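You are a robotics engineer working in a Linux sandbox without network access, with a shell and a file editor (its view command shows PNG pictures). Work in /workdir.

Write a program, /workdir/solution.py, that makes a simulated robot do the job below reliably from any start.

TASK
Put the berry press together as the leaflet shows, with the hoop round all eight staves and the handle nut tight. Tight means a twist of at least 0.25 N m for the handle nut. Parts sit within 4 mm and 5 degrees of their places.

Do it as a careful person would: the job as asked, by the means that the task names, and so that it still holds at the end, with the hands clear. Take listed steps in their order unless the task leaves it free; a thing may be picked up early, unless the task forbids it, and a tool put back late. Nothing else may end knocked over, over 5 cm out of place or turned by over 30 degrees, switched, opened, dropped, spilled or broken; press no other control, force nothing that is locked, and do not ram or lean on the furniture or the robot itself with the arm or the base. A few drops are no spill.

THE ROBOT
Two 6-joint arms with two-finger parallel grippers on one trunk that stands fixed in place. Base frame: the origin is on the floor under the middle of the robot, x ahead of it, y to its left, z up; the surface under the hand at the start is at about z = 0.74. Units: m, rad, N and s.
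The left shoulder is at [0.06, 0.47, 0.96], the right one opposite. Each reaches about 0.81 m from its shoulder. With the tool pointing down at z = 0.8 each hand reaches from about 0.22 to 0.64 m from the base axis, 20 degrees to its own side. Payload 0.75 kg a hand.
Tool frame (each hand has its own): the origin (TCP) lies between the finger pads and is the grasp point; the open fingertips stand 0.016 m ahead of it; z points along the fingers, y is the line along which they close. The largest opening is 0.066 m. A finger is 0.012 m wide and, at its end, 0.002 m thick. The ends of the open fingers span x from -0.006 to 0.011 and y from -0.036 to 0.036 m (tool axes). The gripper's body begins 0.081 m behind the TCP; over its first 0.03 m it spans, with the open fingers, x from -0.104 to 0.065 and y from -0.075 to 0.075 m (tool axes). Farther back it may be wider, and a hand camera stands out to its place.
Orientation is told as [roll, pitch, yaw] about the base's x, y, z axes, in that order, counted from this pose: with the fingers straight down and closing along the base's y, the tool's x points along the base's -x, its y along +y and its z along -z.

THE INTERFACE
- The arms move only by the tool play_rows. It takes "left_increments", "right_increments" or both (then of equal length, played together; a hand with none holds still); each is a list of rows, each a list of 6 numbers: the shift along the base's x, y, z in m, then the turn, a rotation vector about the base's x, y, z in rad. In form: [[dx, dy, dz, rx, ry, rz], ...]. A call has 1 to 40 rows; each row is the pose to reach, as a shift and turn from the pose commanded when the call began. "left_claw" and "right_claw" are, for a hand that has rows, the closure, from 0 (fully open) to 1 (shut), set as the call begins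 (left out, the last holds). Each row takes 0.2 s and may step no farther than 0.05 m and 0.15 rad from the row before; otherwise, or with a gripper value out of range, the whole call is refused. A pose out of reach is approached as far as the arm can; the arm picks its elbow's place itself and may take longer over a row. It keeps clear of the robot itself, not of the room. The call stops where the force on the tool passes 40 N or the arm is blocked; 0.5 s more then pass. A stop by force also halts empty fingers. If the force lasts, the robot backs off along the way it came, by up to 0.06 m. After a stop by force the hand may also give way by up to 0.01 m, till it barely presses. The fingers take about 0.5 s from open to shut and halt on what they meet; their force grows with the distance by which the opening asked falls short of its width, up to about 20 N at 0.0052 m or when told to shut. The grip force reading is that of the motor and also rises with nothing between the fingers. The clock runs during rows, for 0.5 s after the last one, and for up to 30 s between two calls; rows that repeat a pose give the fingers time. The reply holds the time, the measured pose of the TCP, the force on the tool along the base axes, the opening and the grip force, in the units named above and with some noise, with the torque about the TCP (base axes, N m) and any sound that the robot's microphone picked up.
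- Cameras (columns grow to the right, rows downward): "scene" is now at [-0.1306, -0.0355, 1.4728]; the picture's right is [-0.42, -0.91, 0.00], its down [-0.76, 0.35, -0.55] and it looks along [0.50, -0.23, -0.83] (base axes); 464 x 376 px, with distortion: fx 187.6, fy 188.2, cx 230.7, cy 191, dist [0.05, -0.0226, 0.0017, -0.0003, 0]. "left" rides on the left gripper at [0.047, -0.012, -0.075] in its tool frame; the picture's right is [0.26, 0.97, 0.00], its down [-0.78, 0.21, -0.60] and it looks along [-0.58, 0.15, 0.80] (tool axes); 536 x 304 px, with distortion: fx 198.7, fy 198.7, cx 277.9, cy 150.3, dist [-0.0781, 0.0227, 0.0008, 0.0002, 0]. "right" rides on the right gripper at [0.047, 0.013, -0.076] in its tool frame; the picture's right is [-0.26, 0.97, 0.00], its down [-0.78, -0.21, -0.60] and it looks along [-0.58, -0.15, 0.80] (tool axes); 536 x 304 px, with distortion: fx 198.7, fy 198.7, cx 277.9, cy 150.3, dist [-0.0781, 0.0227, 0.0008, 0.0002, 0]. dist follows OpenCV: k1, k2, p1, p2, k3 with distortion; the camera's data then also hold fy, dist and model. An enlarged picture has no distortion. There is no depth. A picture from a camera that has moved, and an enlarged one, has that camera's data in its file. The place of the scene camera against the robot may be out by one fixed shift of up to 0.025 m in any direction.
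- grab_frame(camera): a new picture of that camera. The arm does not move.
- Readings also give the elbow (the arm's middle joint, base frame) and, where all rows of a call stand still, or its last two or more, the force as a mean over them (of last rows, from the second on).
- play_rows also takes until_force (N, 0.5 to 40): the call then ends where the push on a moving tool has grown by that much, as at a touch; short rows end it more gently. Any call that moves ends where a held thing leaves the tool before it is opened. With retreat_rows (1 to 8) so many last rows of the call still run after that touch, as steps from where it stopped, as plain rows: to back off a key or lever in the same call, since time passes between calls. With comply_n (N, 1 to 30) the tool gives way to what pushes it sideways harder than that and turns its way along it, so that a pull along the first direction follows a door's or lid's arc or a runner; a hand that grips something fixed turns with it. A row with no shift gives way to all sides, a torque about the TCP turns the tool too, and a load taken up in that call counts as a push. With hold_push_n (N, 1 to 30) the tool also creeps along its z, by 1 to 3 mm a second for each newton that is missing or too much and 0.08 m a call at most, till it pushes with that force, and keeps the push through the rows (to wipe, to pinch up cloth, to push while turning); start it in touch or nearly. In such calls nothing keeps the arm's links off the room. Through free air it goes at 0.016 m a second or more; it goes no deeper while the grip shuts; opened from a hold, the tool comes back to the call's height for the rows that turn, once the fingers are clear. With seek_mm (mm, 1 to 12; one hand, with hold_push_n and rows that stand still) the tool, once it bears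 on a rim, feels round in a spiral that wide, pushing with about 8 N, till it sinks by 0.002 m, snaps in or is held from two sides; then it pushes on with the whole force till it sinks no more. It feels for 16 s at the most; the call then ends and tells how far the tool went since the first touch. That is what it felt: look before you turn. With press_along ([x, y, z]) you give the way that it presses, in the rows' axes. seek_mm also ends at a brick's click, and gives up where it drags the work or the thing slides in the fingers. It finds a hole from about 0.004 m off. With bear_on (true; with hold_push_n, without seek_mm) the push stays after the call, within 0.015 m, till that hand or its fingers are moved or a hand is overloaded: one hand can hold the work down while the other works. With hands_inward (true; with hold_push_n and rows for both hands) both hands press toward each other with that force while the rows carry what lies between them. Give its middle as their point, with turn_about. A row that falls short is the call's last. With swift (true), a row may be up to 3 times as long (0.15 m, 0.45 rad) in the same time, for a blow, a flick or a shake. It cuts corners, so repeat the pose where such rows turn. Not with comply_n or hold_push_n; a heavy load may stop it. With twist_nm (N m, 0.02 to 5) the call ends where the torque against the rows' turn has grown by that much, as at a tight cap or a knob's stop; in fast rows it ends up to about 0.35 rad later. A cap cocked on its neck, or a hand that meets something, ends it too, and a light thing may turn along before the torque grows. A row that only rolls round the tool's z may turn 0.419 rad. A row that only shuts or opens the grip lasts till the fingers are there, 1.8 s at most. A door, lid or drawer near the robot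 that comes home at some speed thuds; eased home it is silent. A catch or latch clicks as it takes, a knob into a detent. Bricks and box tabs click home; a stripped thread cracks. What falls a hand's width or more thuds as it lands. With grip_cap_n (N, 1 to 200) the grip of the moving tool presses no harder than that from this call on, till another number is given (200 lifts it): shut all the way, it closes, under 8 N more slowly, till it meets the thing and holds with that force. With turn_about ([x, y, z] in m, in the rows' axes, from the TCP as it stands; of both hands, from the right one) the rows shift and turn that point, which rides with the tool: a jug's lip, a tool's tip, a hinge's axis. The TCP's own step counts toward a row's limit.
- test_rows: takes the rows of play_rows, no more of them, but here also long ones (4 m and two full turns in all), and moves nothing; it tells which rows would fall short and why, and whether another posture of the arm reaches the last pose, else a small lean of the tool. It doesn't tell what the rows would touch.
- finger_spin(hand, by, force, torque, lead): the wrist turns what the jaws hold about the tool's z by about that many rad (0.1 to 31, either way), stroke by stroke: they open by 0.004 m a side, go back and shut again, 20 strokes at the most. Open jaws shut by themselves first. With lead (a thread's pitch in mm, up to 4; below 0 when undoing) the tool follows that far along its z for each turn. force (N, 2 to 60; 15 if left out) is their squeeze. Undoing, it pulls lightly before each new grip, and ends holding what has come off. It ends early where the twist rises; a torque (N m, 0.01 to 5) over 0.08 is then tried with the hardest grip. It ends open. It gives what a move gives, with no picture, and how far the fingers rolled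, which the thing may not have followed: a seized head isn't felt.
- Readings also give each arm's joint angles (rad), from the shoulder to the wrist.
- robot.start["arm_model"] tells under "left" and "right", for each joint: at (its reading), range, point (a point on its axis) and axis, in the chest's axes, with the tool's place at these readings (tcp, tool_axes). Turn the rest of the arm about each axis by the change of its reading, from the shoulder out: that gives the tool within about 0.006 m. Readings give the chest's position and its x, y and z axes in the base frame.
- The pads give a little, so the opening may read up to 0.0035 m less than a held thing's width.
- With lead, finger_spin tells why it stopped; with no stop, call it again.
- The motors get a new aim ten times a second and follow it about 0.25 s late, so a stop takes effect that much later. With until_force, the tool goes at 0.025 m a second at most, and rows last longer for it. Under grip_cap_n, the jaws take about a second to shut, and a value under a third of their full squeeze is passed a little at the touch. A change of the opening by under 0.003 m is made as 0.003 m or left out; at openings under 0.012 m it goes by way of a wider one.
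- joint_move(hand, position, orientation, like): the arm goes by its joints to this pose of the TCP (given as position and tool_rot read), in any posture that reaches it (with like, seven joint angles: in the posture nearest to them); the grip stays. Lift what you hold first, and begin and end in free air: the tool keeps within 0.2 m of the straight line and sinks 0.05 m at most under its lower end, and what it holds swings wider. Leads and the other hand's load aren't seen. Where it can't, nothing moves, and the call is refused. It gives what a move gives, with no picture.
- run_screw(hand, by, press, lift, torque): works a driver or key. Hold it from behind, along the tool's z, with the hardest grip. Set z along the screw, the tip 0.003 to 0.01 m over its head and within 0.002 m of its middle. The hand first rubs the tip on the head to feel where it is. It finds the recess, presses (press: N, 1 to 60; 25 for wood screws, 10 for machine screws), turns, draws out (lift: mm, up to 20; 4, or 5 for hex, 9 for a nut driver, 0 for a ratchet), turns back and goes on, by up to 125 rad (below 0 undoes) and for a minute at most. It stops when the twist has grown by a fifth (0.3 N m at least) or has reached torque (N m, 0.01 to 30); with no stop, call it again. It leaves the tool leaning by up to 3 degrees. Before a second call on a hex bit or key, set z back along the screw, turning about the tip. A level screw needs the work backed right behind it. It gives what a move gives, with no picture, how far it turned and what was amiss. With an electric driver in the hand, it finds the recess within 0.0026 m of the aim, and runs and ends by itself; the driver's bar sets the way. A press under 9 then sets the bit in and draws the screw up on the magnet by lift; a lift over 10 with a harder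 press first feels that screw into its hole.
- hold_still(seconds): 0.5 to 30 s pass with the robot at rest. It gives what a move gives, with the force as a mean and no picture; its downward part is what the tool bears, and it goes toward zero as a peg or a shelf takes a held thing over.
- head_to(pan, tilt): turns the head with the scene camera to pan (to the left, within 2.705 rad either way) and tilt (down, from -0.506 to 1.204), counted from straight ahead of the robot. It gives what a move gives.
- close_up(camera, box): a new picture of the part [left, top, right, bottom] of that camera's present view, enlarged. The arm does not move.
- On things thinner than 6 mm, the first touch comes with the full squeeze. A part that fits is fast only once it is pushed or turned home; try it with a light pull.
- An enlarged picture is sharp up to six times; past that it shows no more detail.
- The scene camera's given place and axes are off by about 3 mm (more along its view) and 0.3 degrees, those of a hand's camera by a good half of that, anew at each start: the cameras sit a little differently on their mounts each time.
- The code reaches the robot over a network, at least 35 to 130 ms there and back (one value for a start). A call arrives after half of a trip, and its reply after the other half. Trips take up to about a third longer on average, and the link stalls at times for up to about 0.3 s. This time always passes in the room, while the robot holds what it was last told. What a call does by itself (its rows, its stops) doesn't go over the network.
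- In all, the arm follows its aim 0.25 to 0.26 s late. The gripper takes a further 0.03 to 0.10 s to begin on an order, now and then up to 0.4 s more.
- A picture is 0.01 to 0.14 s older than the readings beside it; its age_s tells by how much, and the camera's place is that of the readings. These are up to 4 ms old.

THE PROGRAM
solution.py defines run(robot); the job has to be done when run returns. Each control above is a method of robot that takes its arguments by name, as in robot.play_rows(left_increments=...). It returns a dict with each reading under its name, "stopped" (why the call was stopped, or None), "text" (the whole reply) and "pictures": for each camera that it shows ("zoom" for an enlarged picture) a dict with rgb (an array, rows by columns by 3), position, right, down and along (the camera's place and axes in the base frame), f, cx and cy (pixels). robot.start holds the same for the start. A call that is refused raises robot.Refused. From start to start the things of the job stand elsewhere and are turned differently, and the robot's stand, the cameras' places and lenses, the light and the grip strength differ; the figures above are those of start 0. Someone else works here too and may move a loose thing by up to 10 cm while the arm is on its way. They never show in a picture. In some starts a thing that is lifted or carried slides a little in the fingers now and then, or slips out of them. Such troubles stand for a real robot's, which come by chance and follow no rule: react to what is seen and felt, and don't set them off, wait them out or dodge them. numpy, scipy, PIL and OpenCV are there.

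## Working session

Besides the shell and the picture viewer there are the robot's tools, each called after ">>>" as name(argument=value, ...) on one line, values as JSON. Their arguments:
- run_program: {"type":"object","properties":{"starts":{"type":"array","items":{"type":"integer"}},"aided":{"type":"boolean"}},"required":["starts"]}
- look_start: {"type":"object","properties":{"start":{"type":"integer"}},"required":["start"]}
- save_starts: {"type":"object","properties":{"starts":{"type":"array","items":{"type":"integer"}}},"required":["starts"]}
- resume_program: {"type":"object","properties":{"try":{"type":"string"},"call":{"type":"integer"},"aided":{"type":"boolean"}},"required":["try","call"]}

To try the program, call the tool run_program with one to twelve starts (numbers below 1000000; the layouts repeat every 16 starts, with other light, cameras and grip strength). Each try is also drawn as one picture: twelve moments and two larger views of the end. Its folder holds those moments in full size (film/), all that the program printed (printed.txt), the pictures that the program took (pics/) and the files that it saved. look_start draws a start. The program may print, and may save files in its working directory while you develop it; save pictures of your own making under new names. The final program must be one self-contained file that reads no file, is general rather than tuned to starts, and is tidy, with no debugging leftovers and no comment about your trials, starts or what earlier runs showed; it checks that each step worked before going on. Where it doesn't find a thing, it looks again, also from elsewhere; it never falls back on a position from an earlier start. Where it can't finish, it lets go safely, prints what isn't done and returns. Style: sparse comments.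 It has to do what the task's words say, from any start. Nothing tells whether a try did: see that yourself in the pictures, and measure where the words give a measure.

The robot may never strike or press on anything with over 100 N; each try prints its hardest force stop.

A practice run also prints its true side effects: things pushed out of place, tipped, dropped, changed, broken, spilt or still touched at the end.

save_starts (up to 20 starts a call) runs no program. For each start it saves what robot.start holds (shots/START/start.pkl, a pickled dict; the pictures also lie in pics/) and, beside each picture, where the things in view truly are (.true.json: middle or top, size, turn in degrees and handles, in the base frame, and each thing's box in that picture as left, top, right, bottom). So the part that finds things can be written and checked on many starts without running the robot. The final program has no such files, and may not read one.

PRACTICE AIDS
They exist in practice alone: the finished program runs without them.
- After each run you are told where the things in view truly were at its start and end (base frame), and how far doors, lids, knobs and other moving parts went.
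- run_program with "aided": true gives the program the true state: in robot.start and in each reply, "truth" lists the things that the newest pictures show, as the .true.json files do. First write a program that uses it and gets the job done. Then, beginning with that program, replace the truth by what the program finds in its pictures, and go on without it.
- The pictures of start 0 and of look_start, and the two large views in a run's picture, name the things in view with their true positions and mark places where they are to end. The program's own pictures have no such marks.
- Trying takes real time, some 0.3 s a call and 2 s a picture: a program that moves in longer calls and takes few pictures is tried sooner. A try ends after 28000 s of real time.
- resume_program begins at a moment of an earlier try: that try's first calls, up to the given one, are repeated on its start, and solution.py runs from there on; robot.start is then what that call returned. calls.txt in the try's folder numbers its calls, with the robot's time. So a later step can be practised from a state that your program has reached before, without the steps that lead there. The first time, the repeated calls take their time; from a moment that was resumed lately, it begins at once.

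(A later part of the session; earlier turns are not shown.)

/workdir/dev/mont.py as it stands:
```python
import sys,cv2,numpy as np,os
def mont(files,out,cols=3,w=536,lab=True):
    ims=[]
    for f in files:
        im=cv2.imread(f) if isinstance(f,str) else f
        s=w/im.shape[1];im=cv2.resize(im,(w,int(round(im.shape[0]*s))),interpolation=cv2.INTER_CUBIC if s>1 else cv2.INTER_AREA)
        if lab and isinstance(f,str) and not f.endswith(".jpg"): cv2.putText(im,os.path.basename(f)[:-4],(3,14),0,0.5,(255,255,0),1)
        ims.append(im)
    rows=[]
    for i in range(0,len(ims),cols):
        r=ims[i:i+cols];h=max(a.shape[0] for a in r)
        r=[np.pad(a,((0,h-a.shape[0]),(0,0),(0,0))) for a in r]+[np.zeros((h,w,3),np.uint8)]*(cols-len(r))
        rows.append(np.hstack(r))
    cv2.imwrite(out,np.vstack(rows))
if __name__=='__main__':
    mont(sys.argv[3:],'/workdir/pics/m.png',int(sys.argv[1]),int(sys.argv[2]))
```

```bash
cd /workdir; cat dev/zdev.py dev/m1.py dev/build.sh dev/lib.py dev/lg.sh dev/ed.py dev/t_plan.py; ls runs
```

```text
# ================================================================ DEV LAYER
import pickle, time, traceback, base64, zlib, io
np.set_printoptions(precision=1, suppress=True, linewidth=200)
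LOG = open("log.txt", "w", buffering=1)
CAP = [3300]; NCALL = [0]; CLOCK = [0.0]; T0 = time.time(); VIEWS = []; LOADS = []; TRUTH = [None]
def say(*a): print("%6.1f #%d" % (CLOCK[0], NCALL[0]), *a, file=LOG)
class Tap:
    def __init__(s, robot): s._r = robot; s.start = robot.start; s.Refused = robot.Refused; TRUTH[0] = robot.start.get("truth")
    def __getattr__(s, name):
        f = getattr(s._r, name)
        def call(**k):
            NCALL[0] += 1
            if time.time() - T0 > CAP[0]: raise TimeoutError("dev cap")
            r = f(**k); CLOCK[0] = r.get("clock", CLOCK[0])
            if r.get("truth"): TRUTH[0] = r["truth"]
            extra = [l for l in r.get("text", "").split("\n") if l and not l.startswith(("left_", "right_", "chest", "head", "clock", "left joints", "right joints", "stops so far")) and "changed by as much" not in l]
            if name not in ("close_up", "grab_frame") and extra: say("   !", name, " / ".join(extra)[:260])
            return r
        return call
def draw(view, things, k=1):
    im = cv2.resize(np.clip(view.rgb - 6, 0, 255).astype(np.uint8)[..., ::-1], None, fx=k, fy=k, interpolation=cv2.INTER_CUBIC)
    for t in things:
        P, o, ol, _ = t.kind.shape.edges(apply(inv(t.T), view.eye)[0]); P = apply(t.T, P)
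        v = view.unhidden(P, [x for x in things if x is not t] + view.blockers)
        for u, l in zip((view.project(P[v]) + .5) * k - .5, ol[v]): cv2.circle(im, tuple(int(a) for a in np.round(u * 16)), 12, (0, 255, 0) if l else (255, 120, 0), -1, shift=4)
    return im
def shot(tag, view, things):
    im = draw(view, things); cv2.putText(im, "%d %s" % (NCALL[0], tag), (4, 14), 0, .5, (0, 255, 255), 1)
    cv2.imwrite("v%04d_%s.jpg" % (NCALL[0], tag.split()[0]), im, [1, 88])
def wrap_method(cls, name):
    def deco(g):
        f = getattr(cls, name); setattr(cls, name, lambda *a, **k: g(f, *a, **k))
    return deco
def tilt(T): return np.degrees(np.arccos(min(1, -T[2, 2])))
TWISTING = [False]; LASTVIEW = [None]; LASTFIT = [None]
@wrap_method(Hand, "look")
def _(f, s, *a, **k):
    v = LASTVIEW[0] = f(s, *a, **k); VIEWS.append(dict(call=NCALL[0], hand=s.name, T=v.T, f=v.f, centre=v.centre, tool=s.tool, gap=s.gap, tint=s.tint, held=s.held and (s.held.kind.name, s.held.T), things=[(t.kind.name, t.T, t.rest) for t in JOB[0].things if t.kind.name != "leaflet"]))
    return v
@wrap_method(Fit, "__init__")
def _(f, s, *a, **k): f(s, *a, **k); LASTFIT[0] = s
@wrap_method(Hand, "play")
def _(f, s, path, opening=None, **k):
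    r = f(s, path, opening, **k); e = offset(s.tool @ pose(TIP), s.tool_at(path[-1]) @ pose(TIP))
    say("     play", s.name[0], len(path), " ".join(n[0] + ("" if v is True else str(v)) for n, v in k.items()), "err", e[:3] / MM, e[3:] / DEG, "q %.2f %.2f" % (s.q[2], s.q[4]), "F", np.array(s.reply[s.name + "_contact_force"]), "M %.2f" % s.reply[s.name + "_torque"][2] if TWISTING[0] else "", "gap %.1f" % (s.gap / MM), "STOP" if r else "")
    return r
@wrap_method(Calibration, "add")
def _(f, s, hand, view, fit, base):
    x = offset(fit.motion @ base, s.surveyed); f(s, hand, view, fit, base)
    say("  cal", hand.name, "sup %.2f" % fit.support, x[:3] / MM, x[3:] / DEG, "bias", hand.bias / DEG, "shift", hand.shift / MM, "mount", offset(hand.mount, hand.given_mount)[:3] / MM)
@wrap_method(Job, "refit")
def _(f, s, view, thing, reaches):
    T = thing.T; r = f(s, view, thing, reaches); x = offset(r.T, T)
    if r.shown > .05: say("  refit", thing.kind.name, thing.centre / MM, "score %.2f shown %.2f" % (r.score, r.shown), x[:2] / MM, "rise %.1f yaw %.1f" % (r.rise / MM, x[5] / DEG))
    if thing is TARGET[0]: shot("refit %.2f" % r.score, view, [Thing(r.kind, raised(r.T, r.rise))])
    return r
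@wrap_method(Job, "see_load")
def _(f, s, hand, *views):
    T = hand.held.T; sup = f(s, hand, *views)
    x = offset(hand.held.T, T); shot("load %.2f" % sup, LASTVIEW[0], [hand.load])
    for v in views: shot("loadscene", v, [hand.load])
    LOADS.append(dict(call=NCALL[0], hand=VIEWS[-1], before=T, after=hand.held.T, sup=sup, truth=TRUTH[0], shift=SHIFT[0], scene=[dict(T=v.T, f=v.f, centre=v.centre, tint=s.head.tint, blockers=[(t.kind.name, t.T) for t in v.blockers]) for v in views]))
    say("  load sup %.2f seen %d" % (sup, LASTFIT[0].seen), x[:3] / MM, x[3:] / DEG, truth_of(hand.load)); return sup
@wrap_method(Job, "sight_press")
def _(f, s, view, others=()):
    M = f(s, view, others); fit = LASTFIT[0]; say("  press%s sup %.2f seen %d" % ("" if view is LASTVIEW[0] else "(scene)", fit.support, fit.seen), fit.x[:3] / MM, fit.x[3:] / DEG)
    shot("press %.2f" % fit.support, view, [Thing(t.kind, M @ t.T) for t in s.press + s.placed] + list(others)); LASTSCENE[0] = view; return M
@wrap_method(Hand, "lower")
def _(f, hand, aim, *a, **k):
    r = f(hand, aim, *a, **k); say("  lower", hand.miss(aim, hand.held.T[:3, 3]) / MM); return r
LASTSCENE = [None]
def true_of(name): return [(t["centre"], t.get("yaw"), t.get("tilt")) for t in TRUTH[0] or [] if name in t["name"]]
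@wrap_method(Job, "find_nut")
def _(f, s):
    try: T, gap = f(s)
    finally: say("NUT sup %.2f" % s.nut_support, true_of("nut"))
    say("  gap %.2f yaw %.0f" % (gap / MM, heading(T) / DEG)); shot("nut", LASTSCENE[0], s.placed[-1:]); return T, gap
@wrap_method(Job, "crank")
def _(f, s, nut, angle): say("CRANK %.0f" % (angle / DEG)); return f(s, nut, angle)
@wrap_method(Job, "twist")
def _(f, s, nut): say("TWIST"); TWISTING[0] = True; r = f(s, nut); say("  tight", r); return r
@wrap_method(Trouble, "__init__")
def _(f, s, *a): f(s, *a); say("TROUBLE", *a)
@wrap_method(Job, "advance")
def _(f, s):
    n = len(s.placed); checkpoint("advance"); f(s)
    if len(s.placed) > n and TRUTH[0]: say("  placed", s.placed[-1].kind.name, truth_of(s.placed[-1]))
    if len(s.placed) > n and s.placed[-1].kind is HOOP:
        s.park(*s.hands); v = s.scene_of_press(); say("HOOP", truth_of(s.placed[-1]), true_of("hoop"), [t[2] for t in true_of("stave")])
@wrap_method(Job, "free_hands")
def _(f, s): say("FREE", [(h.held and h.held.kind.name, round(h.gap / MM, 1)) for h in s.hands]); f(s)
@wrap_method(Job, "search")
def _(f, s, kinds):
    if s.missing(kinds): say("SEARCH", [k.name for k in s.missing(kinds)])
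    f(s, kinds)
@wrap_method(Hand, "feel")
def _(f, s, T, point, *a, **k):
    r = f(s, T, point, *a, **k); say("  feel left %.1f" % (r / MM), s.miss(T, point) / MM); return r
TARGET = [None]; JOB = [None]; SHIFT = [None]
def truth_of(thing):
    if not TRUTH[0]: return ""
    c = [np.array(t["centre"]) for t in TRUTH[0] if "centre" in t]
    if SHIFT[0] is None: SHIFT[0] = np.median([min((t.centre - x for t in JOB[0].loose), key=norm) for x in c], 0)
    return "truth %s" % (min((thing.centre - SHIFT[0] - x for x in c), key=norm) / MM)
@wrap_method(Job, "pick")
def _(f, s, m):
    TARGET[0] = m.source.thing
    say("PICK", m.source.thing.kind.name, m.arm.name, "at", m.source.thing.centre / MM, "rest", m.source.thing.rest, "w %.0f tilt %.0f skew %d cost %.1f" % (m.grasp.width / MM, tilt(m.source.T @ m.turn @ m.grasp.T), m.source.skew, getattr(m, "cost", -1)), "to", m.target.T[:3, 3] / MM, m.target.rest, "real %.0f" % (time.time() - T0))
    return f(s, m)
@wrap_method(Job, "note")
def _(f, s, found):
    f(s, found)
    for t in found: say("  found", t.kind.name, t.centre / MM, "rest", t.rest, "score %.2f" % t.score)
@wrap_method(Head, "overview")
def _(f, s, *a):
    v = f(s, *a); cv2.imwrite("v%04d_overview.jpg" % NCALL[0], np.clip(v.rgb - 6, 0, 255).astype(np.uint8)[..., ::-1]); return v
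@wrap_method(Job, "__init__")
def _(f, s, robot): JOB[0] = s; f(s, robot)
@wrap_method(Job, "get_bearings")
def _(f, s): f(s); truth_of(s.press[0]); say("BASE", s.press[0].T[:3, 3] / MM, heading(s.press[0].T) / DEG, "true shift", SHIFT[0] is not None and SHIFT[0] / MM)
NAMED = {k.name: k for k in PARTS + (RACK, PEG, BASE, SCREW, ELBOW_ROOM)}
NAMED.update({"g%s%d" % (k.name, i): g for k, gs in GRASPS.items() for i, g in enumerate(gs)})
class Pk(pickle.Pickler):
    def persistent_id(s, o):
        if isinstance(o, Tap): return "robot"
        if isinstance(o, Kind) and o.name in NAMED: return o.name
        if isinstance(o, np.ndarray) and o.ndim == 3 and o.dtype == np.uint8: return "img%d,%d" % o.shape[:2]
        if isinstance(o, type) and o.__name__ in globals() and o.__module__ == __name__: return "cls" + o.__name__
def checkpoint(tag):
    with open("ck%04d.pkl" % NCALL[0], "wb") as f: Pk(f).dump((JOB[0], NCALL[0], SHIFT[0]))
def restore(robot, data):
    class Un(pickle.Unpickler):
        def persistent_load(s, k):
            if k == "robot": return robot
            if k.startswith("img"): return np.zeros((*map(int, k[3:].split(",")), 3), np.uint8)
            return globals()[k[3:]] if k.startswith("cls") else NAMED[k]
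    JOB[0], NCALL[0], SHIFT[0] = Un(io.BytesIO(zlib.decompress(base64.b64decode(data)))).load()
    robot.start = dict(robot.start, pictures={"scene": JOB[0].head.lens, **{h.name: h.lens for h in JOB[0].hands}})
    return JOB[0]
def guarded(body):
    def run(robot):
        try: body(Tap(robot))
        except Exception as e: say(traceback.format_exc()); print("EXC", repr(e)[:200])
        for h in JOB[0].hands if JOB[0] else []: say("last", h.name, h.q / DEG)
        say("END real %.0f" % (time.time() - T0)); pickle.dump(VIEWS, open("views.pkl", "wb")); pickle.dump(LOADS, open("loads.pkl", "wb"))
    return run
_run, _Job = run, Job
@guarded
def run(robot):
    global Job
    if STATE:
        job = restore(robot, STATE); r = robot.hold_still(seconds=.5)
        for h in job.hands: h.read(r)
        Job = lambda robot: job
    try: _run(robot)
    finally: Job = _Job
    job = JOB[0]; v = job.head.look(corners_of(job.press), job.limbs); shot("end", v, [])
#!/bin/bash
# build.sh [main.py [checkpoint.pkl]] : dev build of solution.py; no arguments = clean build
cd /workdir
if [ $# -eq 0 ]; then cat src/[a-z]_*.py > solution.py; exit; fi
cat src/[a-z]_*.py dev/zdev.py > solution.py
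if [ -n "$2" ]; then python3 -c "import sys,zlib,base64;print('STATE=%r'%base64.b64encode(zlib.compress(open('$2','rb').read())))" >> solution.py; else echo "STATE=None" >> solution.py; fi
cat dev/$1 >> solution.py
python3 -m py_compile solution.py
import sys,glob,pickle,time;sys.path[:0]=['/workdir/dev']
for _f in sorted(glob.glob('/workdir/src/[a-y]_*.py')): exec(compile(open(_f).read(),_f,'exec'),globals())
from load import load
from mont import mont
np.set_printoptions(precision=2,suppress=True,linewidth=200)
KN={'basket stave':STAVE,'screw sleeve':SLEEVE,'oak pressing disc':DISC,'spacer block':SPACER,'thrust head':HEAD,'brass ring':RING,'iron hoop':HOOP,'handle nut':NUT}
def runs(): return [glob.glob('/workdir/runs/00[56]_start%d'%s)[0] for s in range(16)]
def campose(p): return pose(p['position'],np.array([p['right'],p['down'],p['along']]).T)
def mkview(p,T=None,**k): return View(p['rgb'],campose(p) if T is None else T,p['f'],(p['cx'],p['cy']),**k)
def draw(view,things,k=2,crop=None,others=(),text=None):
    im=cv2.resize((np.clip((view.rgb-6)*130/np.exp(view.tint[0])*.9,0,255)).astype(np.uint8)[...,::-1],None,fx=k,fy=k,interpolation=cv2.INTER_CUBIC);A=[]
    for t in things:
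        P,o,ol,_=t.kind.shape.edges(apply(inv(t.T),view.eye)[0]);P=apply(t.T,P);v=view.unhidden(P,[x for x in things if x is not t]+list(others)+view.blockers)
        U=(view.project(P[v])+.5)*k-.5;A.append(U)
        for u,l in zip(U,ol[v]): cv2.circle(im,tuple(int(a) for a in np.round(u*16)),14,(0,255,0) if l else (255,120,0),-1,shift=4)
        if text and len(U): cv2.putText(im,text(t),tuple(int(a) for a in U.mean(0)),0,.5,(255,255,255),1)
    if crop:
        U=np.vstack(A)
        if len(U):
            c=((U.min(0)+U.max(0))/2).astype(int);h=int(np.ptp(U,axis=0).max()/2+crop);im=np.pad(im,((h,h),(h,h),(0,0)));im=im[c[1]:c[1]+2*h,c[0]:c[0]+2*h]
    return im
def sceneview(s):
    L=load(runs()[s]);P=[d['pictures']['zoom'] for d in L[4:17]];rgb,f,c=mosaic(P);v=View(rgb,campose(P[0]),f,c);B=find_base(v)
    B0=pose([B[0,3],B[1,3],TABLE],rot(Z*heading(B)));v.T=B0@inv(B)@v.T;return v,B0,L
def top(v,c,half,z,res=.4):
    g=np.stack(np.meshgrid(np.arange(-half,half,res),np.arange(-half,half,res)),-1)*MM;P=np.dstack([c[0]-g[...,1],c[1]-g[...,0],np.full(g.shape[:2],z)])
    return np.clip(cv2.remap(v.rgb,v.project(P).astype(np.float32),None,cv2.INTER_CUBIC)*150/np.exp(v.tint[0]),0,255).astype(np.uint8)[...,::-1].copy()
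import json
KK={k.name:k for k in PARTS+(RACK,PEG,BASE,SCREW)}
def runviews(run):
    "call -> (View, record) for the hand views of a run"
    d='/workdir/runs/'+run;J=[(json.load(open(f)),f[:-4]+'png') for f in sorted(glob.glob(d+'/pics/*_zoom.json'),key=lambda f:int(f.split('/')[-1].split('_')[0]))];out={};k=0
    for v in pickle.load(open(d+'/views.pkl','rb')):
        while abs(J[k][0]['f']-v['f'])+abs(J[k][0]['cx']-v['centre'][0])+abs(J[k][0]['cy']-v['centre'][1])>.3: k+=1
        v['file']=J[k][1];k+=1;out[v['call']]=v
    return out
def viewof(v):
    fingers=[Thing(kind,v['tool']@pose(Y*side*v['gap']/2)) for kind,side in zip(FINGERS,(1,-1))]
    return View(cv2.imread(v['file'])[...,::-1],v['T'],v['f'],v['centre'],fingers,v['tint'])
def thingsof(v): return [Thing(KK[n],T,r) for n,T,r in v['things']]
def plot(panels,file='/workdir/pics/m.png',W=1300,H=140):
    "panels: lists of series, each scaled on its own"
    im=np.full((H*len(panels),W,3),255,np.uint8)
    for i,p in enumerate(panels):
        for n,(s,c) in enumerate(zip(p,[(255,0,0),(0,0,255),(0,150,0),(0,0,0)])):
            s=np.asarray(s,float);u=np.c_[np.linspace(5,W-5,len(s)),H*i+H-8-(s-s.min())/(np.ptp(s)+1e-12)*(H-24)].astype(np.int32)
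            cv2.polylines(im,[u],False,c,1,cv2.LINE_AA);cv2.putText(im,'%.2f..%.2f'%(s.min(),s.max()),(5+170*n,H*i+12),0,.45,c,1)
    cv2.imwrite(file,im)
#!/bin/bash
# lg.sh RUN FROM TO [pattern to drop]: log lines by call number
awk -v a=$2 -v b=$3 '{n=$2; sub("#","",n)} n+0>=a && n+0<=b' /workdir/runs/$1/log.txt | grep -vE "${4:-zzzz}" | sed -E "s/^ *[0-9.]+ //; s/\{'until_force': ([0-9]+)\}/uf\1/; s/ +/ /g; s/\[ /[/g" | cut -c1-${W:-150}
def sub(f,a,b):
    f='/workdir/'+f;s=open(f).read();assert s.count(a)==1,(f,a,s.count(a));open(f,'w').write(s.replace(a,b))
def between(f,a,b,new):
    "replaces from the start of a up to (not including) b; b=None means the end"
    f='/workdir/'+f;s=open(f).read();assert s.count(a)==1,(f,a,s.count(a));i=s.index(a);j=len(s) if b is None else s.index(b,i+1);open(f,'w').write(s[:i]+new+s[j:])
from lib import *
from multiprocessing import Pool
cv2.setNumThreads(1)
def world(s):
    B,lf,F=pickle.load(open('/workdir/dev/true%d.pkl'%s,'rb'))
    things=[Thing(KK[n],T,r) for n,T,r in F]
    fixed=press_at(B)+[Thing(Kind('leaflet',Shape([lf/MM],step=.05)),pose(Z*TABLE))]+[t for t in things if t.kind in(RACK,PEG)]
    return B,fixed,[t for t in things if t.kind in PARTS]
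def desc(m):
    return '%s w%.0f tilt %.0f skew %d from %s rest %s to %s %s'%(m.arm.name[0],m.grasp.width*1e3,np.degrees(np.arccos(min(1,-(m.source.T@m.turn@m.grasp.T)[2,2]))),m.source.skew,m.source.thing.centre[:2],m.source.rest,m.target.T[:2,3],m.target.rest)
def one(s):
    B,fixed,loose=world(s%16);job=Job.__new__(Job);job.hands=[Arm('left'),Arm('right')];job.press,job.fixed,job.placed,job.loose=fixed[:2],fixed[2:],[],loose
    if s>=16:
        r=np.random.default_rng(s)
        for h in job.hands: h.bias=r.uniform(-3,3,6)*DEG
    job.area=np.zeros((0,2));job.note([]);job.doubts=[];job.steps=leaflet_steps(B);out='start %d B %s\n'%(s,B[:2,3]);t0=time.time();nm=0
    def do(m,seats):
        k=m.source.thing.kind;loose.remove(m.source.thing)
        if m.target.rest is None: job.placed.append(Thing(k,raised(m.target.T,-.015*(k is HOOP))));seats.remove(m.target if k is not NUT else seats[0])
        else: loose.append(Thing(k,m.target.T,m.target.rest))
    for kind,seats in job.steps:
        for _ in range(5*(kind is STAVE and not job.placed[1:])):
            m=job.early_move()
            if not m: break
            nm+=1;out+='  early %s %s\n'%(m.source.thing.kind.name,desc(m));do(m,[])
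        for _ in range(16):
            if not seats: break
            try: m=job.next_move(kind)
            except Trouble as e:
                out+='  FAIL %s %s\n'%(e,[(t.centre[:2].round(2),t.rest) for t in loose if t.kind is kind]);job.placed+=[Thing(kind,x.T) for x in seats];seats.clear();break
            nm+=1;k=m.source.thing.kind
            if m.cost>LIM: out+='  %s%s %.1f %s\n'%('' if k is kind else 'CLEAR ',k.name,m.cost,desc(m))
            do(m,seats)
        else: out+='  LOOP\n';break
    return out+'  moves %d time %.0f'%(nm,time.time()-t0)
LIM=float(__import__('os').environ.get('LIM',14))
if __name__=='__main__':
    for m in Pool(2).imap(one,[int(a) for a in sys.argv[1:]] or range(16)): print(m,flush=True)
002_start1
003_start2
004_start2
005_start0
005_start1
005_start2
005_start3
005_start4
005_start5
005_start6
005_start7
006_start10
006_start11
006_start12
006_start13
006_start14
006_start15
006_start8
006_start9
007_start4
007_start8
008_start8
009_start8
010_start14
010_start7
011_start14
011_start7
012_start14
012_start3
012_start5
012_start7
013_start14
013_start5
013_start7
014_start5
015_start5
016_start5
017_start5
018_start5
019_start5
020_start5
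021_start0
021_start11
021_start3
021_start4
021_start5
021_start8
022_start8
023_start16
023_start17
023_start18
023_start19
023_start20
023_start21
023_start22
023_start23
023_start24
023_start25
023_start26
023_start27
```

```bash
cd /workdir; grep -h TROUBLE runs/023_*/log.txt | sed -E 's/^ *[0-9.]+ #[0-9]+ //' | sort | uniq -c | sort -rn; for r in 19 22 23 25 26 27; do echo == $r; grep TROUBLE runs/023_start$r/log.txt | cut -c1-90 | head -14; done
```

```text
     10 TROUBLE no handle nut is within reach
      8 TROUBLE the fingers met something on their way
      3 TROUBLE the fingers missed their grip
      2 TROUBLE the pressing disc does not go in
      1 TROUBLE there is no room for the fingers at the stave
      1 TROUBLE the spacer is not where it was
      1 TROUBLE the right arm was stopped on its way: stopped in row 25 (right hand): the force on the tool passed its limit at 40 N (the readings are from after the stop); the commanded pose is now the measured one
      1 TROUBLE the right arm was stopped on its way: stopped in row 18 (right hand): the force on the tool passed its limit at 40 N (the readings are from after the stop); the commanded pose is now the measured one
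      1 TROUBLE the hoop is not where it was
      1 TROUBLE the brass ring has been moved
== 19
 698.5 #399 TROUBLE the fingers met something on their way
 880.7 #528 TROUBLE the spacer is not where it was
1142.4 #702 TROUBLE the right arm was stopped on its way: stopped in row 18 (right hand): 
== 22
 632.8 #385 TROUBLE the fingers met something on their way
 885.8 #571 TROUBLE the fingers met something on their way
1226.2 #832 TROUBLE the pressing disc does not go in
1498.1 #1030 TROUBLE the pressing disc does not go in
== 23
 331.5 #186 TROUBLE the fingers met something on their way
1040.6 #682 TROUBLE the brass ring has been moved
== 25
 684.5 #439 TROUBLE the fingers missed their grip
 823.5 #544 TROUBLE the fingers missed their grip
 849.7 #566 TROUBLE there is no room for the fingers at the stave
1064.1 #728 TROUBLE the fingers met something on their way
1237.7 #856 TROUBLE the fingers missed their grip
1314.2 #918 TROUBLE the fingers met something on their way
1428.6 #983 TROUBLE the right arm was stopped on its way: stopped in row 25 (right hand): 
== 26
 806.4 #518 TROUBLE the fingers met something on their way
== 27
 855.8 #556 TROUBLE the hoop is not where it was
 986.5 #659 TROUBLE the fingers met something on their way
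1224.7 #836 TROUBLE no handle nut is within reach
1234.9 #855 TROUBLE no handle nut is within reach
1246.3 #871 TROUBLE no handle nut is within reach
1257.7 #887 TROUBLE no handle nut is within reach
1269.5 #903 TROUBLE no handle nut is within reach
1281.2 #919 TROUBLE no handle nut is within reach
1292.6 #935 TROUBLE no handle nut is within reach
1304.0 #951 TROUBLE no handle nut is within reach
1315.5 #967 TROUBLE no handle nut is within reach
1326.8 #983 TROUBLE no handle nut is within reach
```

```bash
cd /workdir; W=170 dev/lg.sh 023_start25 835 858; echo; W=170 dev/lg.sh 023_start22 655 680
```

```text
#835 play r 1 p err [-0.3 -0.1 1.5] [0. -0.1 -0.2] q 1.26 1.32 F [7.8 5.7 0.8] gap 34.4 
#836 play r 6 u6 p err [-1.7 0.9 2.8] [0.4 -0.1 -0.2] q 1.30 1.28 F [2. 1.5 2.4] gap 34.4 
#836 feel left 2.9 [-1.6 1. 2.8]
#837 play r 1 p err [0.5 -0.3 1.1] [0.2 -0.1 -0.1] q 1.30 1.28 F [-0.3 0. 1.8] gap 34.4 
#838 play r 7 u7 p err [-1.8 0.5 4.9] [0.2 -0.4 -0.2] q 1.37 1.19 F [-7.5 -5. -3.8] gap 34.4 STOP
#839 play r 2 u7 p err [-1.4 0.7 4.9] [-0.1 0.1 -0.3] q 1.35 1.21 F [-11.8 -5.6 -1.1] gap 34.4 
#840 play r 1 p err [-0.1 0.9 2.8] [0.2 0. 0. ] q 1.36 1.20 F [-2.9 0.3 4.4] gap 34.4 
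#841 play r 1 p err [0.2 0.8 2.7] [0.4 -0.2 -0. ] q 1.36 1.19 F [2.4 3.5 10.8] gap 34.4 
#841 feel left 4.5 [0.1 0.9 4.5]
#841 lower [0.1 0.9 0.5]
#842 load sup 0.91 seen 79 [0. 0. -0.7] [0.1 -0.3 0.1] truth [-0.2 -0.5 1. ]
#843 play r 3 err [-2.7 -3.5 -1.7] [-0.7 1. -0.4] q 1.36 1.21 F [4.6 3.1 0.3] gap 44.5 
#844 play r 7 err [4.4 3.2 6.5] [0.7 -0.7 -0.3] q 1.24 1.37 F [2. -0.4 -4.4] gap 44.5 
#844 placed thrust head truth [-1.7 0.3 -0.5]
#844 PICK brass ring right at [374.5 -631.1 744. ] rest 0 w 32 tilt 12 skew 0 cost 5.1 to [509.7 -214.8 925.5] None real 2480
#845 play r 17 err [-3.7 2.6 9.7] [-1.1 0.1 -0.5] q 2.07 0.93 F [1.7 0.1 3.7] gap 48.4 
#846 play r 1 err [0.4 0.4 0. ] [0. -0. -0.4] q 2.05 0.93 F [-6.4 4.8 1.8] gap 48.4 
#847 refit brass ring [377.5 -632.6 744. ] score 0.95 shown 1.00 [2.9 -1.5] rise -0.3 yaw -1.1
#848 play r 4 err [-1.2 0.5 0.3] [0. -0.1 0.3] q 2.07 0.82 F [0. -1.3 3.4] gap 48.4 
#849 refit brass ring [377.3 -632.6 744. ] score 0.96 shown 1.00 [-0.2 0. ] rise -0.7 yaw 0.6
#850 play r 1 p err [-1.2 2. 0.1] [0.4 0.3 -0.2] q 2.07 0.82 F [-4.1 1.9 2.6] gap 48.4 
#851 play r 5 u8 p err [0.6 1.6 0.3] [0.4 0.1 -0.2] q 2.07 0.76 F [0.5 -0.5 4.2] gap 48.4 
#851 feel left -0.1 [0.6 1.6 0.3]
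#852 play r 1 err [0. 2. -0.2] [0.4 0.2 0. ] q 2.07 0.76 F [2.8 -0.8 1.1] gap 48.4 
#853 play r 1 err [-1.4 2.3 -1. ] [0.2 0.3 0.3] q 2.08 0.75 F [5.6 -2.1 -1.9] gap 48.4 
#854 play r 1 err [0.5 -1.3 -0.2] [-0.4 -0.3 -0.1] q 2.08 0.74 F [3.2 -0.6 -4.5] gap 48.4 
#855 play r 1 err [0.4 0.1 0.6] [0.1 -0.2 -0.4] q 2.07 0.75 F [-2.5 2.2 -4.3] gap 48.4 
#856 play r 3 err [0.6 -0.2 1. ] [-0. 0. 0.1] q 2.07 0.75 F [-2.4 2.2 -2.8] gap 0.0 
#856 TROUBLE the fingers missed their grip
#856 FREE [(None, 21.8), (None, 0.0)]
#858 play r 3 err [0.2 -0.2 0.2] [-0. -0.1 -0. ] q 2.07 0.75 F [0. 0.5 -2.4] gap 5.9 

#655 play r 1 err [-1.4 -0.3 -1.7] [-0.1 0.1 0.2] q 1.78 0.87 F [1.6 2.6 -1.1] gap 33.7 
#656 play r 1 err [-0.8 -1. -1.3] [0. 0.3 -0.2] q 1.78 0.88 F [-9.4 -6.2 -4.6] gap 33.7 
#657 play r 1 err [-0.1 -1. -0.6] [-0.1 0. -0.2] q 1.77 0.88 F [-5.9 -6.5 -4.7] gap 33.7 
#658 play r 1 err [-0. 1. 0.4] [0.2 0.1 0.2] q 1.77 0.88 F [-7.4 -6.2 -5.3] gap 33.7 
#659 play r 1 err [1.8 1. 1. ] [0.1 -0.5 0. ] q 1.77 0.87 F [0.6 -1.2 -4. ] gap 33.7 
#660 play r 1 p err [-1. -1.3 1.4] [-0.3 0. -0.3] q 1.77 0.88 F [-10. -7.2 -5. ] gap 33.7 
#661 play r 5 u7 p err [0.3 0.5 0.6] [0. -0. 0.] q 1.78 0.85 F [0.8 1.1 0.2] gap 33.7 
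#661 feel left 0.6 [0.2 0.5 0.6]
#662 play r 1 err [-0.1 -1.6 0.8] [-0. -0. -0.2] q 1.79 0.84 F [1.8 -0.4 1.2] gap 33.7 
#663 play r 1 err [-0.4 -1.5 -0.3] [-0.1 0. -0.2] q 1.79 0.84 F [-6.9 -7.1 -0.5] gap 33.7 
#664 play r 1 err [0. -0.8 -0.3] [-0.2 0. 0.1] q 1.78 0.84 F [-8.8 -8.7 -0.5] gap 33.5 
#665 play r 1 err [-0.1 -0.5 -0.3] [-0.2 0.1 0.1] q 1.78 0.85 F [-8.7 -9.5 -2. ] gap 33.5 
#666 play r 1 err [0.8 0.6 -0.1] [0.1 -0. -0.1] q 1.78 0.84 F [3.5 0.9 -0.1] gap 33.5 
#667 press sup 0.89 seen 515 [0.5 0.5 0.5] [-0.2 -0.2 -0.1]
#668 press(scene) sup 0.76 seen 901 [-0.3 0. 0.3] [-0.2 0. 0.4]
#669 load sup 0.82 seen 394 [-0. -0.7 0.5] [-0.2 -0.2 0.1] truth [0.2 0.7 0.7]
#670 play r 3 err [-0.4 -2.2 0.4] [-0.1 0.2 -0.3] q 1.78 0.84 F [-2.4 -5.4 -0.1] gap 38.9 
#671 play r 7 err [0.8 6.4 2.2] [0.5 -0.3 0.6] q 1.73 1.00 F [-0.5 -0.3 -5.3] gap 39.6 
#671 placed hoop truth [0.5 0.3 48.5]
#672 play r 27 err [2.2 1.3 7.6] [-0.8 2.8 0. ] q 1.58 1.94 F [-0.2 1. -6.2] gap 39.6 
#673 press(scene) sup 0.35 seen 1320 [0.1 -0. -0.5] [-0. 0. -0.]
#673 HOOP truth [0.5 0.3 48.5] [([0.445, -0.15, 0.815], 90.0, 3)] [5, 5, 5, 5, 5, 5, 5, 5]
#673 PICK pressing disc right at [348.5 -312.5 754. ] rest 0 w 44 tilt 24 skew 0 cost 0.6 to [445.9 -131.8 845.5] None real 2142
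#674 play r 22 err [-4.4 -0.3 -1.9] [0.7 1.9 -0.3] q 2.02 1.08 F [2.8 0.7 4. ] gap 59.6 
#675 play r 1 err [-1.6 -0.7 -1.1] [-0.3 0.4 0.2] q 2.03 1.06 F [6.9 0.1 -4.1] gap 59.6 
#676 refit pressing disc [345.6 -310.5 754. ] score 0.95 shown 0.97 [-2.9 2. ] rise 0.6 yaw -0.3
#677 play r 4 err [-1. -1.4 1.6] [-0.3 -0. 0.1] q 2.08 0.94 F [1.2 -0.4 4.4] gap 59.6 
#678 play r 1 err [0.1 0.1 -1. ] [0.1 -0.2 -0.3] q 2.09 0.93 F [-4.8 -2.5 3.7] gap 59.6 
#679 refit pressing disc [345.6 -310.7 754. ] score 0.89 shown 0.80 [-0. -0.2] rise 0.7 yaw -1.9
#680 play r 1 p err [-2.2 -1.3 0.6] [0. 0.4 0.4] q 2.09 0.92 F [2.4 0. 2.5] gap 59.6 
```

```bash
cd /workdir; W=170 dev/lg.sh 023_start25 858 880 "play|refit (stave|spacer)"; ls runs/023_start25 | grep -E "v08[4-8]"; ls runs/023_start25 | grep -v "^v0\|^ck"; python3 dev/mont.py 2 600 runs/023_start25/v0847_refit.jpg runs/023_start25/v0849_refit.jpg
```

```text
#873 refit brass ring [377.3 -632.6 744. ] score 0.00 shown 1.00 [-0.9 1.9] rise -0.2 yaw -0.4
#873 refit handle nut [485.5 -73.7 752. ] score 0.92 shown 1.00 [-0. 0.] rise 0.0 yaw 0.0
#873 found brass ring [407.7 -541.4 744. ] rest 0 score 0.85
#873 PICK brass ring right at [407.7 -541.4 744. ] rest 0 w 32 tilt 12 skew 0 cost 5.1 to [509.7 -214.8 925.5] None real 2528
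#876 refit brass ring [410.6 -542.1 744. ] score 1.00 shown 1.00 [2.9 -0.7] rise 1.4 yaw 2.7
#879 refit brass ring [410.6 -542.1 744. ] score 0.99 shown 1.00 [-0.1 0. ] rise 0.3 yaw 0.8
v0842_load.jpg
v0847_refit.jpg
v0849_refit.jpg
v0873_overview.jpg
v0873_refit.jpg
v0876_refit.jpg
v0879_refit.jpg
v0884_load.jpg
v0886_press.jpg
v0887_press.jpg
v0888_load.jpg
v0888_loadscene.jpg
calls.txt
film
film.png
loads.pkl
log.txt
pics
printed.txt
solution.py
v1000_overview.jpg
v1001_nut.jpg
v1001_press.jpg
v1010_nut.jpg
v1010_press.jpg
v1013_press.jpg
v1027_nut.jpg
v1027_press.jpg
v1030_press.jpg
v1049_end.jpg
views.pkl
```

View /workdir/pics/m.png

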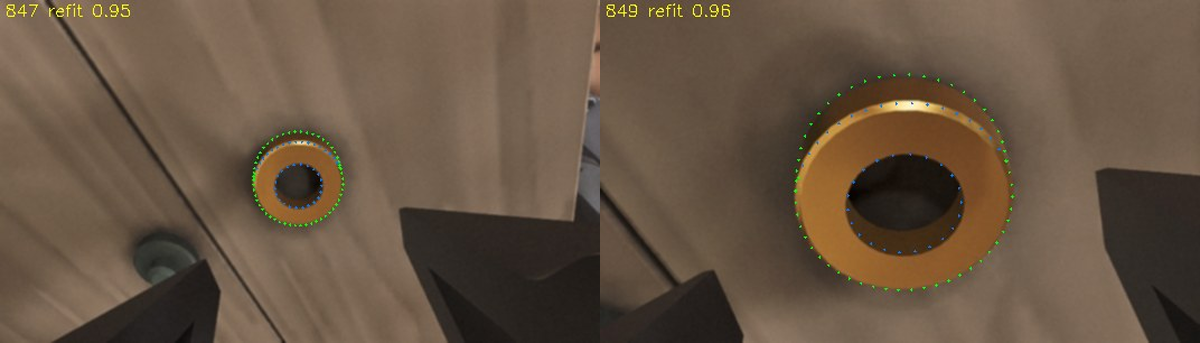

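```bash
cd /workdir; for p in "19 399" "22 385" "22 571" "23 186" "25 728" "25 918" "26 518" "27 659"; do set -- $p; echo == $p; W=130 dev/lg.sh 023_start$1 $(($2-4)) $2 "refit|TROUBLE|FREE"; done
```

```text
== 19 399
#395 play r 1 p err [2.1 2. 1.6] [0.3 -0.2 -0.2] q 1.54 0.85 F [0.3 -0.7 2.9] gap 21.8 
#396 play r 5 u8 p err [1.7 -4.4 10.7] [-0. -0.1 0.2] q 1.54 0.84 F [3.8 5.1 -2.3] gap 21.8 STOP
#397 play r 3 u8 p err [2.8 -3.1 11.1] [0.3 -0.2 0.1] q 1.53 0.83 F [1.5 4.1 -0.8] gap 21.8 STOP
#398 play r 1 p err [2.2 1.6 3.3] [0.7 -0.2 -0.3] q 1.54 0.82 F [3.8 5.7 1.1] gap 21.8 
#399 play r 1 p err [1.6 0.3 2.2] [0.3 -0.3 -0.4] q 1.54 0.82 F [1.6 2.1 0.4] gap 21.8 
#399 feel left 10.2 [2.5 -3.1 9.6]
== 22 385
#381 play r 1 p err [1.1 -0. 1.4] [-0.1 -0.4 0.4] q 2.11 0.58 F [3. 0.9 3.5] gap 48.8 
#382 play r 5 u8 p err [-4.4 1.8 8. ] [0.1 0.7 0.2] q 2.11 0.56 F [3.5 1.1 -5.9] gap 48.8 STOP
#383 play r 2 u8 p err [-0.7 1.4 5.7] [0.1 0.4 0.4] q 2.10 0.55 F [4.5 1.3 -5.9] gap 48.8 STOP
#384 play r 1 p err [2.9 0.1 3.4] [0. -0.7 0.4] q 2.10 0.53 F [5. 0.6 -0.4] gap 48.8 
#385 play r 1 p err [1. -0.6 2.8] [-0.1 -0.6 0.2] q 2.10 0.53 F [4.5 0.5 2.5] gap 48.8 
#385 feel left 5.0 [0.7 0.3 5.4]
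== 22 571
#568 play r 1 p err [0.2 0.4 1.4] [0. -0.1 -0.2] q 0.92 0.94 F [-11.7 -6.7 1.1] gap 48.8 
#569 play r 5 u8 p err [-7. -4.7 16.3] [-0.3 0.3 0.1] q 0.90 0.95 F [2.1 1.3 -0.9] gap 48.8 STOP
#570 play r 1 p err [-0.1 1.3 2.3] [0.2 -0.4 0.4] q 0.91 0.93 F [10.6 6.9 0. ] gap 48.8 
#571 play r 1 p err [-0.7 -0.3 2.3] [0.1 -0.2 -0.1] q 0.91 0.93 F [-1.6 -1.2 -0.1] gap 48.8 
#571 feel left 16.5 [-5.4 -4. 15. ]
== 23 186
#182 play r 1 p err [-0.9 3.7 2.9] [0.7 -0.1 0.3] q 1.42 0.95 F [1.2 3. 1.5] gap 21.9 
#183 play r 1 p err [-1.9 0.2 0.7] [-0.1 -0.1 0.3] q 1.43 0.95 F [2. 3.3 1.7] gap 21.9 
#184 play r 2 u8 p err [-3.6 -2. 4.7] [-0.8 0.2 0. ] q 1.42 0.96 F [1.3 2.2 -2.3] gap 21.9 STOP
#185 play r 1 p err [0.1 5.1 3.1] [1.2 -0.7 0.3] q 1.42 0.92 F [1.2 1.7 0. ] gap 21.9 
#186 play r 1 p err [-0.7 2.7 3. ] [0.6 -0.4 0. ] q 1.43 0.94 F [-1.2 -0.2 -0.6] gap 21.9 
#186 feel left 5.7 [-1.8 2.7 5.4]
== 25 728
#724 play r 1 p err [-1.1 -0.5 -0.7] [0.2 0. -0.4] q 1.10 1.04 F [0.7 2.6 3.2] gap 66.1 
#725 play r 5 u8 p err [-4.9 -2.6 15.5] [-0.4 0.2 0. ] q 1.09 1.05 F [3.5 8.2 -2. ] gap 66.1 STOP
#726 play r 4 u8 p err [-4.3 0.4 14.6] [0.3 0.1 0. ] q 1.09 1.03 F [3.7 8.6 -1.6] gap 66.1 STOP
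#727 play r 1 p err [-1. -0.5 2.4] [-0.1 -0.3 0.3] q 1.09 1.04 F [-3.6 -9. 0.4] gap 66.1 
#728 play r 1 p err [-1.3 1.8 3.6] [0.3 0. 0.2] q 1.08 1.04 F [-5.5 -12.3 2.6] gap 66.1 
#728 feel left 15.4 [-3.4 1.2 15.2]
== 25 918
#914 play r 1 p err [0.5 2.6 5. ] [0.4 -0.4 0.2] q 1.21 0.97 F [-6. -9.2 2.8] gap 49.8 
#915 play r 1 p err [-0.6 0.1 0.8] [0.1 -0.2 0.2] q 1.22 0.96 F [1.9 3.3 1.9] gap 49.8 
#916 play r 3 u8 p err [-8.9 -0.4 6. ] [-0.3 0.4 -0.2] q 1.22 0.97 F [2.2 3.5 -2.6] gap 49.8 STOP
#917 play r 1 p err [-2.7 0.9 2.7] [-0.1 -0.2 0.2] q 1.21 0.97 F [-5. -7.1 1.8] gap 49.8 
#918 play r 1 p err [0.1 3.3 4.5] [0.3 -0.4 0.3] q 1.20 0.97 F [-6.8 -9.7 3. ] gap 49.8 
#918 feel left 11.7 [-4.2 4. 10.9]
== 26 518
#514 play r 1 p err [-0.1 -0.7 1.1] [0.2 -0. 0.1] q 1.21 0.82 F [2.2 6.2 1.1] gap 21.7 
#515 play r 4 u8 p err [-4.9 -6.5 10.7] [-0.1 0.2 0.1] q 1.21 0.82 F [1.6 8.1 -3. ] gap 21.7 STOP
#516 play r 3 u8 p err [-3.7 -4. 10. ] [0.6 -0.2 0.3] q 1.21 0.80 F [2.3 11.3 -0.1] gap 21.7 STOP
#517 play r 1 p err [-1. -2.1 3.7] [0.3 -0. -0. ] q 1.21 0.82 F [-2.5 -10.7 -0.5] gap 21.7 
#518 play r 1 p err [0.3 0.9 3.2] [0.5 -0. -0. ] q 1.19 0.82 F [-4.1 -14.6 0.8] gap 21.7 
#518 feel left 12.2 [-2.2 -2.6 11.9]
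== 27 659
#655 play r 1 p err [-0.8 2. 1.9] [0.4 0.1 0.2] q 1.20 0.72 F [0.5 3.5 2.8] gap 66.0 
#656 play r 5 u8 p err [-6.6 -3.1 15.3] [0.4 0. 0.4] q 1.20 0.70 F [4.1 10.1 -2.4] gap 66.0 STOP
#657 play r 4 u8 p err [-5.8 -1.9 16.6] [0.5 -0.1 0.2] q 1.19 0.71 F [4.5 9.4 -0.7] gap 66.0 STOP
#658 play r 1 p err [-0.9 3.2 5.7] [0.4 0. 0.1] q 1.18 0.72 F [-6.6 -13.3 1.7] gap 66.0 
#659 play r 1 p err [0. 3.5 3.7] [0.5 -0.2 0.3] q 1.18 0.71 F [2.6 5. 1.9] gap 66.0 
#659 feel left 18.6 [-4.9 -0.7 18.5]
```

```bash
cd /workdir; W=130 dev/lg.sh 023_start25 424 439 ; echo;  W=130 dev/lg.sh 023_start25 531 544; grep -m2 "   !" runs/023_start25/log.txt | cut -c1-400
```

```text
#424 play r 6 err [2. 3.8 2. ] [0.3 -0.3 0.3] q 1.80 0.83 F [7.8 3.9 -3.4] gap 13.7 
#424 placed stave truth [-0.5 0.3 -0.5]
#424 PICK stave left at [665.9 40.9 790. ] rest 0 w 6 tilt 54 skew -26 cost 10.9 to [320. -60. 740.] 0 real 1508
#425 play r 27 err [1.5 2.5 9.8] [-0.6 2.1 -0.2] q 1.58 1.94 F [0.7 -0.5 -4.4] gap 13.7 
#426 play l 15 err [-1.7 -1.8 -11.7] [0.1 2. -0.5] q 1.36 1.11 F [-10.4 4.5 -2.8] gap 34.7 
#427 play l 14 err [-1.7 5.4 -4.4] [-0.7 1.6 -1. ] q 1.26 0.45 F [0.4 -1.7 3.7] gap 34.7 
#428 play l 1 err [-0.9 -1. -0.7] [0.2 -0.1 -0.5] q 1.23 0.49 F [-8.2 7. 4.4] gap 34.7 
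#429 refit stave [663.9 41. 790. ] score 0.89 shown 1.00 [-2. 0.2] rise -0.4 yaw -0.8
#429 refit stave [670.1 -69.3 790. ] score 0.81 shown 0.74 [0.2 -2.4] rise -0.2 yaw -1.7
#430 play l 4 err [0.6 0.4 -0.3] [0.1 0.2 0.3] q 1.07 0.49 F [-11.4 9.5 4. ] gap 34.7 
#431 refit stave [664.2 40.9 790. ] score 0.90 shown 1.00 [0.2 -0.1] rise -1.1 yaw 0.0
#432 play l 1 p err [-0.2 0.7 0.4] [0.1 0.2 0.1] q 1.06 0.48 F [-11.2 9.5 3.3] gap 34.7 
#433 play l 5 u8 p err [-0.1 1.8 -2.3] [0.2 0.1 -0. ] q 0.93 0.49 F [-12.5 10.3 4.4] gap 34.7 
#433 feel left -0.8 [-0.1 1.8 -2.3]
#434 play l 1 err [0.9 1.5 -1.9] [0.2 -0. 0.2] q 0.92 0.50 F [-9.4 7.8 3.8] gap 34.7 
#435 play l 1 err [-1.8 -1.7 -2.7] [0.4 0.5 -0.3] q 0.91 0.50 F [-1. 0.5 -1.3] gap 34.7 
#436 play l 1 err [-0.1 0.4 -2.3] [0.3 0.1 -0.1] q 0.92 0.50 F [11.6 -10.3 -3.5] gap 34.7 
#437 play l 1 err [1.2 1.6 -1.4] [-0.1 -0.2 0.4] q 0.92 0.50 F [11.5 -10.2 -4.1] gap 34.7 
#438 play l 1 err [-1.7 1.3 -5.5] [0.2 0.5 -0.1] q 0.93 0.49 F [12.5 -11.6 -6.7] gap 34.7 
#439 play l 3 err [-0.1 -0.1 1.5] [-0.1 0. -0.1] q 0.93 0.49 F [8.4 -7.4 -0.2] gap 10.6 
#439 TROUBLE the fingers missed their grip
#439 FREE [(None, 10.6), (None, 13.7)]

#531 refit stave [668.7 -63.9 790. ] score 0.90 shown 0.71 [-0.9 3. ] rise -1.3 yaw 0.5
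#532 play r 4 err [1.4 2.2 10.8] [0.8 -0.7 -0.2] q 0.82 0.61 F [-16.1 -10.5 1.9] gap 41.7 
#533 play r 1 err [1. 2.9 5.8] [0.5 -0.7 0.3] q 0.81 0.61 F [-1.7 -0.3 2.6] gap 41.7 
#534 play r 1 err [-1.6 -0.3 -4.6] [-0.5 0.1 0.4] q 0.83 0.61 F [-0.6 0.2 2.7] gap 41.7 
#535 play r 1 err [0.3 1.2 1.3] [0.3 0.2 -0.2] q 0.81 0.63 F [-15.1 -8.4 1.2] gap 41.7 
#536 refit stave [669.2 -63.6 790. ] score 0.88 shown 0.70 [0.5 0.2] rise -1.1 yaw 0.6
#537 play r 1 p err [-0.8 -0. -3.8] [0.1 0.1 -0.1] q 0.79 0.63 F [-17.3 -9. 1.9] gap 41.7 
#538 play r 4 u8 p err [0.3 -3.3 -0.9] [-0.4 0.6 -0.3] q 0.60 0.71 F [-19. -11.6 1.4] gap 41.7 
#538 feel left 0.6 [0.3 -3.3 -0.9]
#539 play r 1 err [-2.2 1.1 -7.6] [0.1 -0.3 0.4] q 0.64 0.66 F [7.8 5.7 0.8] gap 41.7 
#540 play r 1 err [-1.3 0.5 -1.5] [-0.3 0.2 0. ] q 0.60 0.70 F [-18. -11.5 1.5] gap 41.7 
#541 play r 1 err [-0.1 2.5 1. ] [0.3 -0.1 0.2] q 0.59 0.70 F [8.1 5.9 1.9] gap 41.7 
#542 play r 1 err [-1.2 -1. -5.4] [-0.3 0.6 -0.2] q 0.60 0.70 F [3.3 2.5 -1.7] gap 41.7 
#543 play r 1 err [-1.2 -1.1 -4.9] [-0.2 0.5 0. ] q 0.61 0.70 F [11.5 8.1 -4. ] gap 41.7 
#544 play r 3 err [0.1 0.5 1.3] [-0.1 0.1 0.1] q 0.59 0.71 F [-6.3 -3.7 -0.5] gap 10.6 
#544 TROUBLE the fingers missed their grip
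#544 FREE [(None, 21.8), (None, 10.6)]
1428.6 #983    ! play_rows stopped in row 25 (right hand): the force on the tool passed its limit at 40 N (the readings are from after the stop); the commanded pose is now the measured one
1524.4 #1039    ! play_rows stopped in row 12 (right hand): the torque grew by the amount asked; the commanded pose is now the measured one
```

```bash
cd /workdir; grep -E "found|SEARCH|BASE" runs/023_start21/log.txt | cut -c1-100 | head -24; ls runs/023_start21 | grep overview; grep -E "PICK|found handle|refit handle" runs/023_start27/log.txt | sed -E 's/ +/ /g' | cut -c1-130 | grep -E "nut|hoop|sleeve" | head -14
```

```text
   7.2 #19   found pressing disc [ 330.7 -396.   754. ] rest 0 score 0.95
   7.2 #19   found stave [450.6 250.4 790. ] rest 0 score 0.87
   7.2 #19   found stave [423.6 -87.3 790. ] rest 0 score 0.87
   7.2 #19   found stave [342.6  71.5 790. ] rest 0 score 0.84
   7.2 #19   found stave [606.8 223.7 790. ] rest 0 score 0.94
   7.2 #19   found sleeve [600.3  30.7 756.9] rest 1 score 0.68
   7.2 #19   found sleeve [363.4 167.8 775. ] rest 0 score 0.97
   7.2 #19   found stave [ 563.7 -145.7  790. ] rest 0 score 0.88
   7.2 #19   found stave [370.8 -15.6 790. ] rest 0 score 0.85
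   7.2 #19   found stave [ 554.6 -191.9  790. ] rest 0 score 0.91
   7.2 #19   found spacer [322.4 259.6 749. ] rest 0 score 0.89
   7.2 #19   found spacer [289.9 -17.8 749. ] rest 0 score 0.92
   7.2 #19   found thrust head [ 445.6 -642.9  748. ] rest 0 score 0.94
   7.2 #19   found brass ring [ 371.2 -570.   744. ] rest 0 score 0.80
   7.2 #19   found rack [480.7  68.9 754.3] rest 0 score 0.71
   7.2 #19   found peg [ 373.1 -635.8  746.2] rest 0 score 0.92
   7.2 #19   found hoop [ 533.1 -395.6  748. ] rest 0 score 0.86
   7.2 #19   found handle nut [ 285.9 -145.1  752. ] rest 0 score 0.92
 168.6 #65 SEARCH ['stave']
 182.1 #72   found stave [650.4  -3.4 758.5] rest 2 score 0.48
 182.1 #72 BASE [ 443.7 -230.5  740. ] -0.14508998807162832 true shift [-0.2 19.6  0. ]
v0019_overview.jpg
 7.0 #19 found handle nut [ 621.3 -137.6 752. ] rest 0 score 0.94
 188.9 #72 PICK sleeve left at [347.2 203.1 775. ] rest 0 w 34 tilt 44 skew 0 cost 2.4 to [514.6 -54.7 775.5] None real 784
 848.9 #553 PICK hoop right at [ 589.2 -359.8 748. ] rest 0 w 34 tilt 14 skew 0 cost 0.4 to [514.6 -54.7 855.5] None real 1885
 865.0 #575 refit handle nut [ 621.3 -137.9 752. ] score 0.93 shown 0.37 [ 0. -0.4] rise -0.2 yaw -0.7
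 865.0 #575 PICK hoop right at [ 590.1 -419.6 748. ] rest 0 w 34 tilt 28 skew 0 cost 0.5 to [514.6 -54.7 855.5] None real 1928
 996.5 #678 refit handle nut [ 621.3 -137.9 752. ] score 0.98 shown 0.15 [0.3 0.7] rise -0.0 yaw 0.7
1234.9 #855 refit handle nut [ 621.3 -137.9 752. ] score 0.98 shown 0.15 [0.4 0.5] rise -0.0 yaw 0.4
1246.3 #871 refit handle nut [ 621.3 -137.9 752. ] score 0.98 shown 0.15 [0.4 0.6] rise 0.0 yaw 0.6
1257.7 #887 refit handle nut [ 621.3 -137.9 752. ] score 0.98 shown 0.16 [0.5 0.2] rise 0.0 yaw -0.2
1269.5 #903 refit handle nut [ 621.3 -137.9 752. ] score 0.98 shown 0.16 [0.5 0.1] rise 0.0 yaw -0.3
1281.2 #919 refit handle nut [ 621.3 -137.9 752. ] score 0.98 shown 0.16 [0.5 0.1] rise 0.0 yaw -0.3
1292.6 #935 refit handle nut [ 621.3 -137.9 752. ] score 0.98 shown 0.16 [0.4 0.2] rise -0.0 yaw -0.1
1304.0 #951 refit handle nut [ 621.3 -137.9 752. ] score 0.98 shown 0.15 [0.4 0.5] rise 0.0 yaw 0.4
1315.5 #967 refit handle nut [ 621.3 -137.9 752. ] score 0.98 shown 0.16 [0.5 0.1] rise 0.0 yaw -0.3
```

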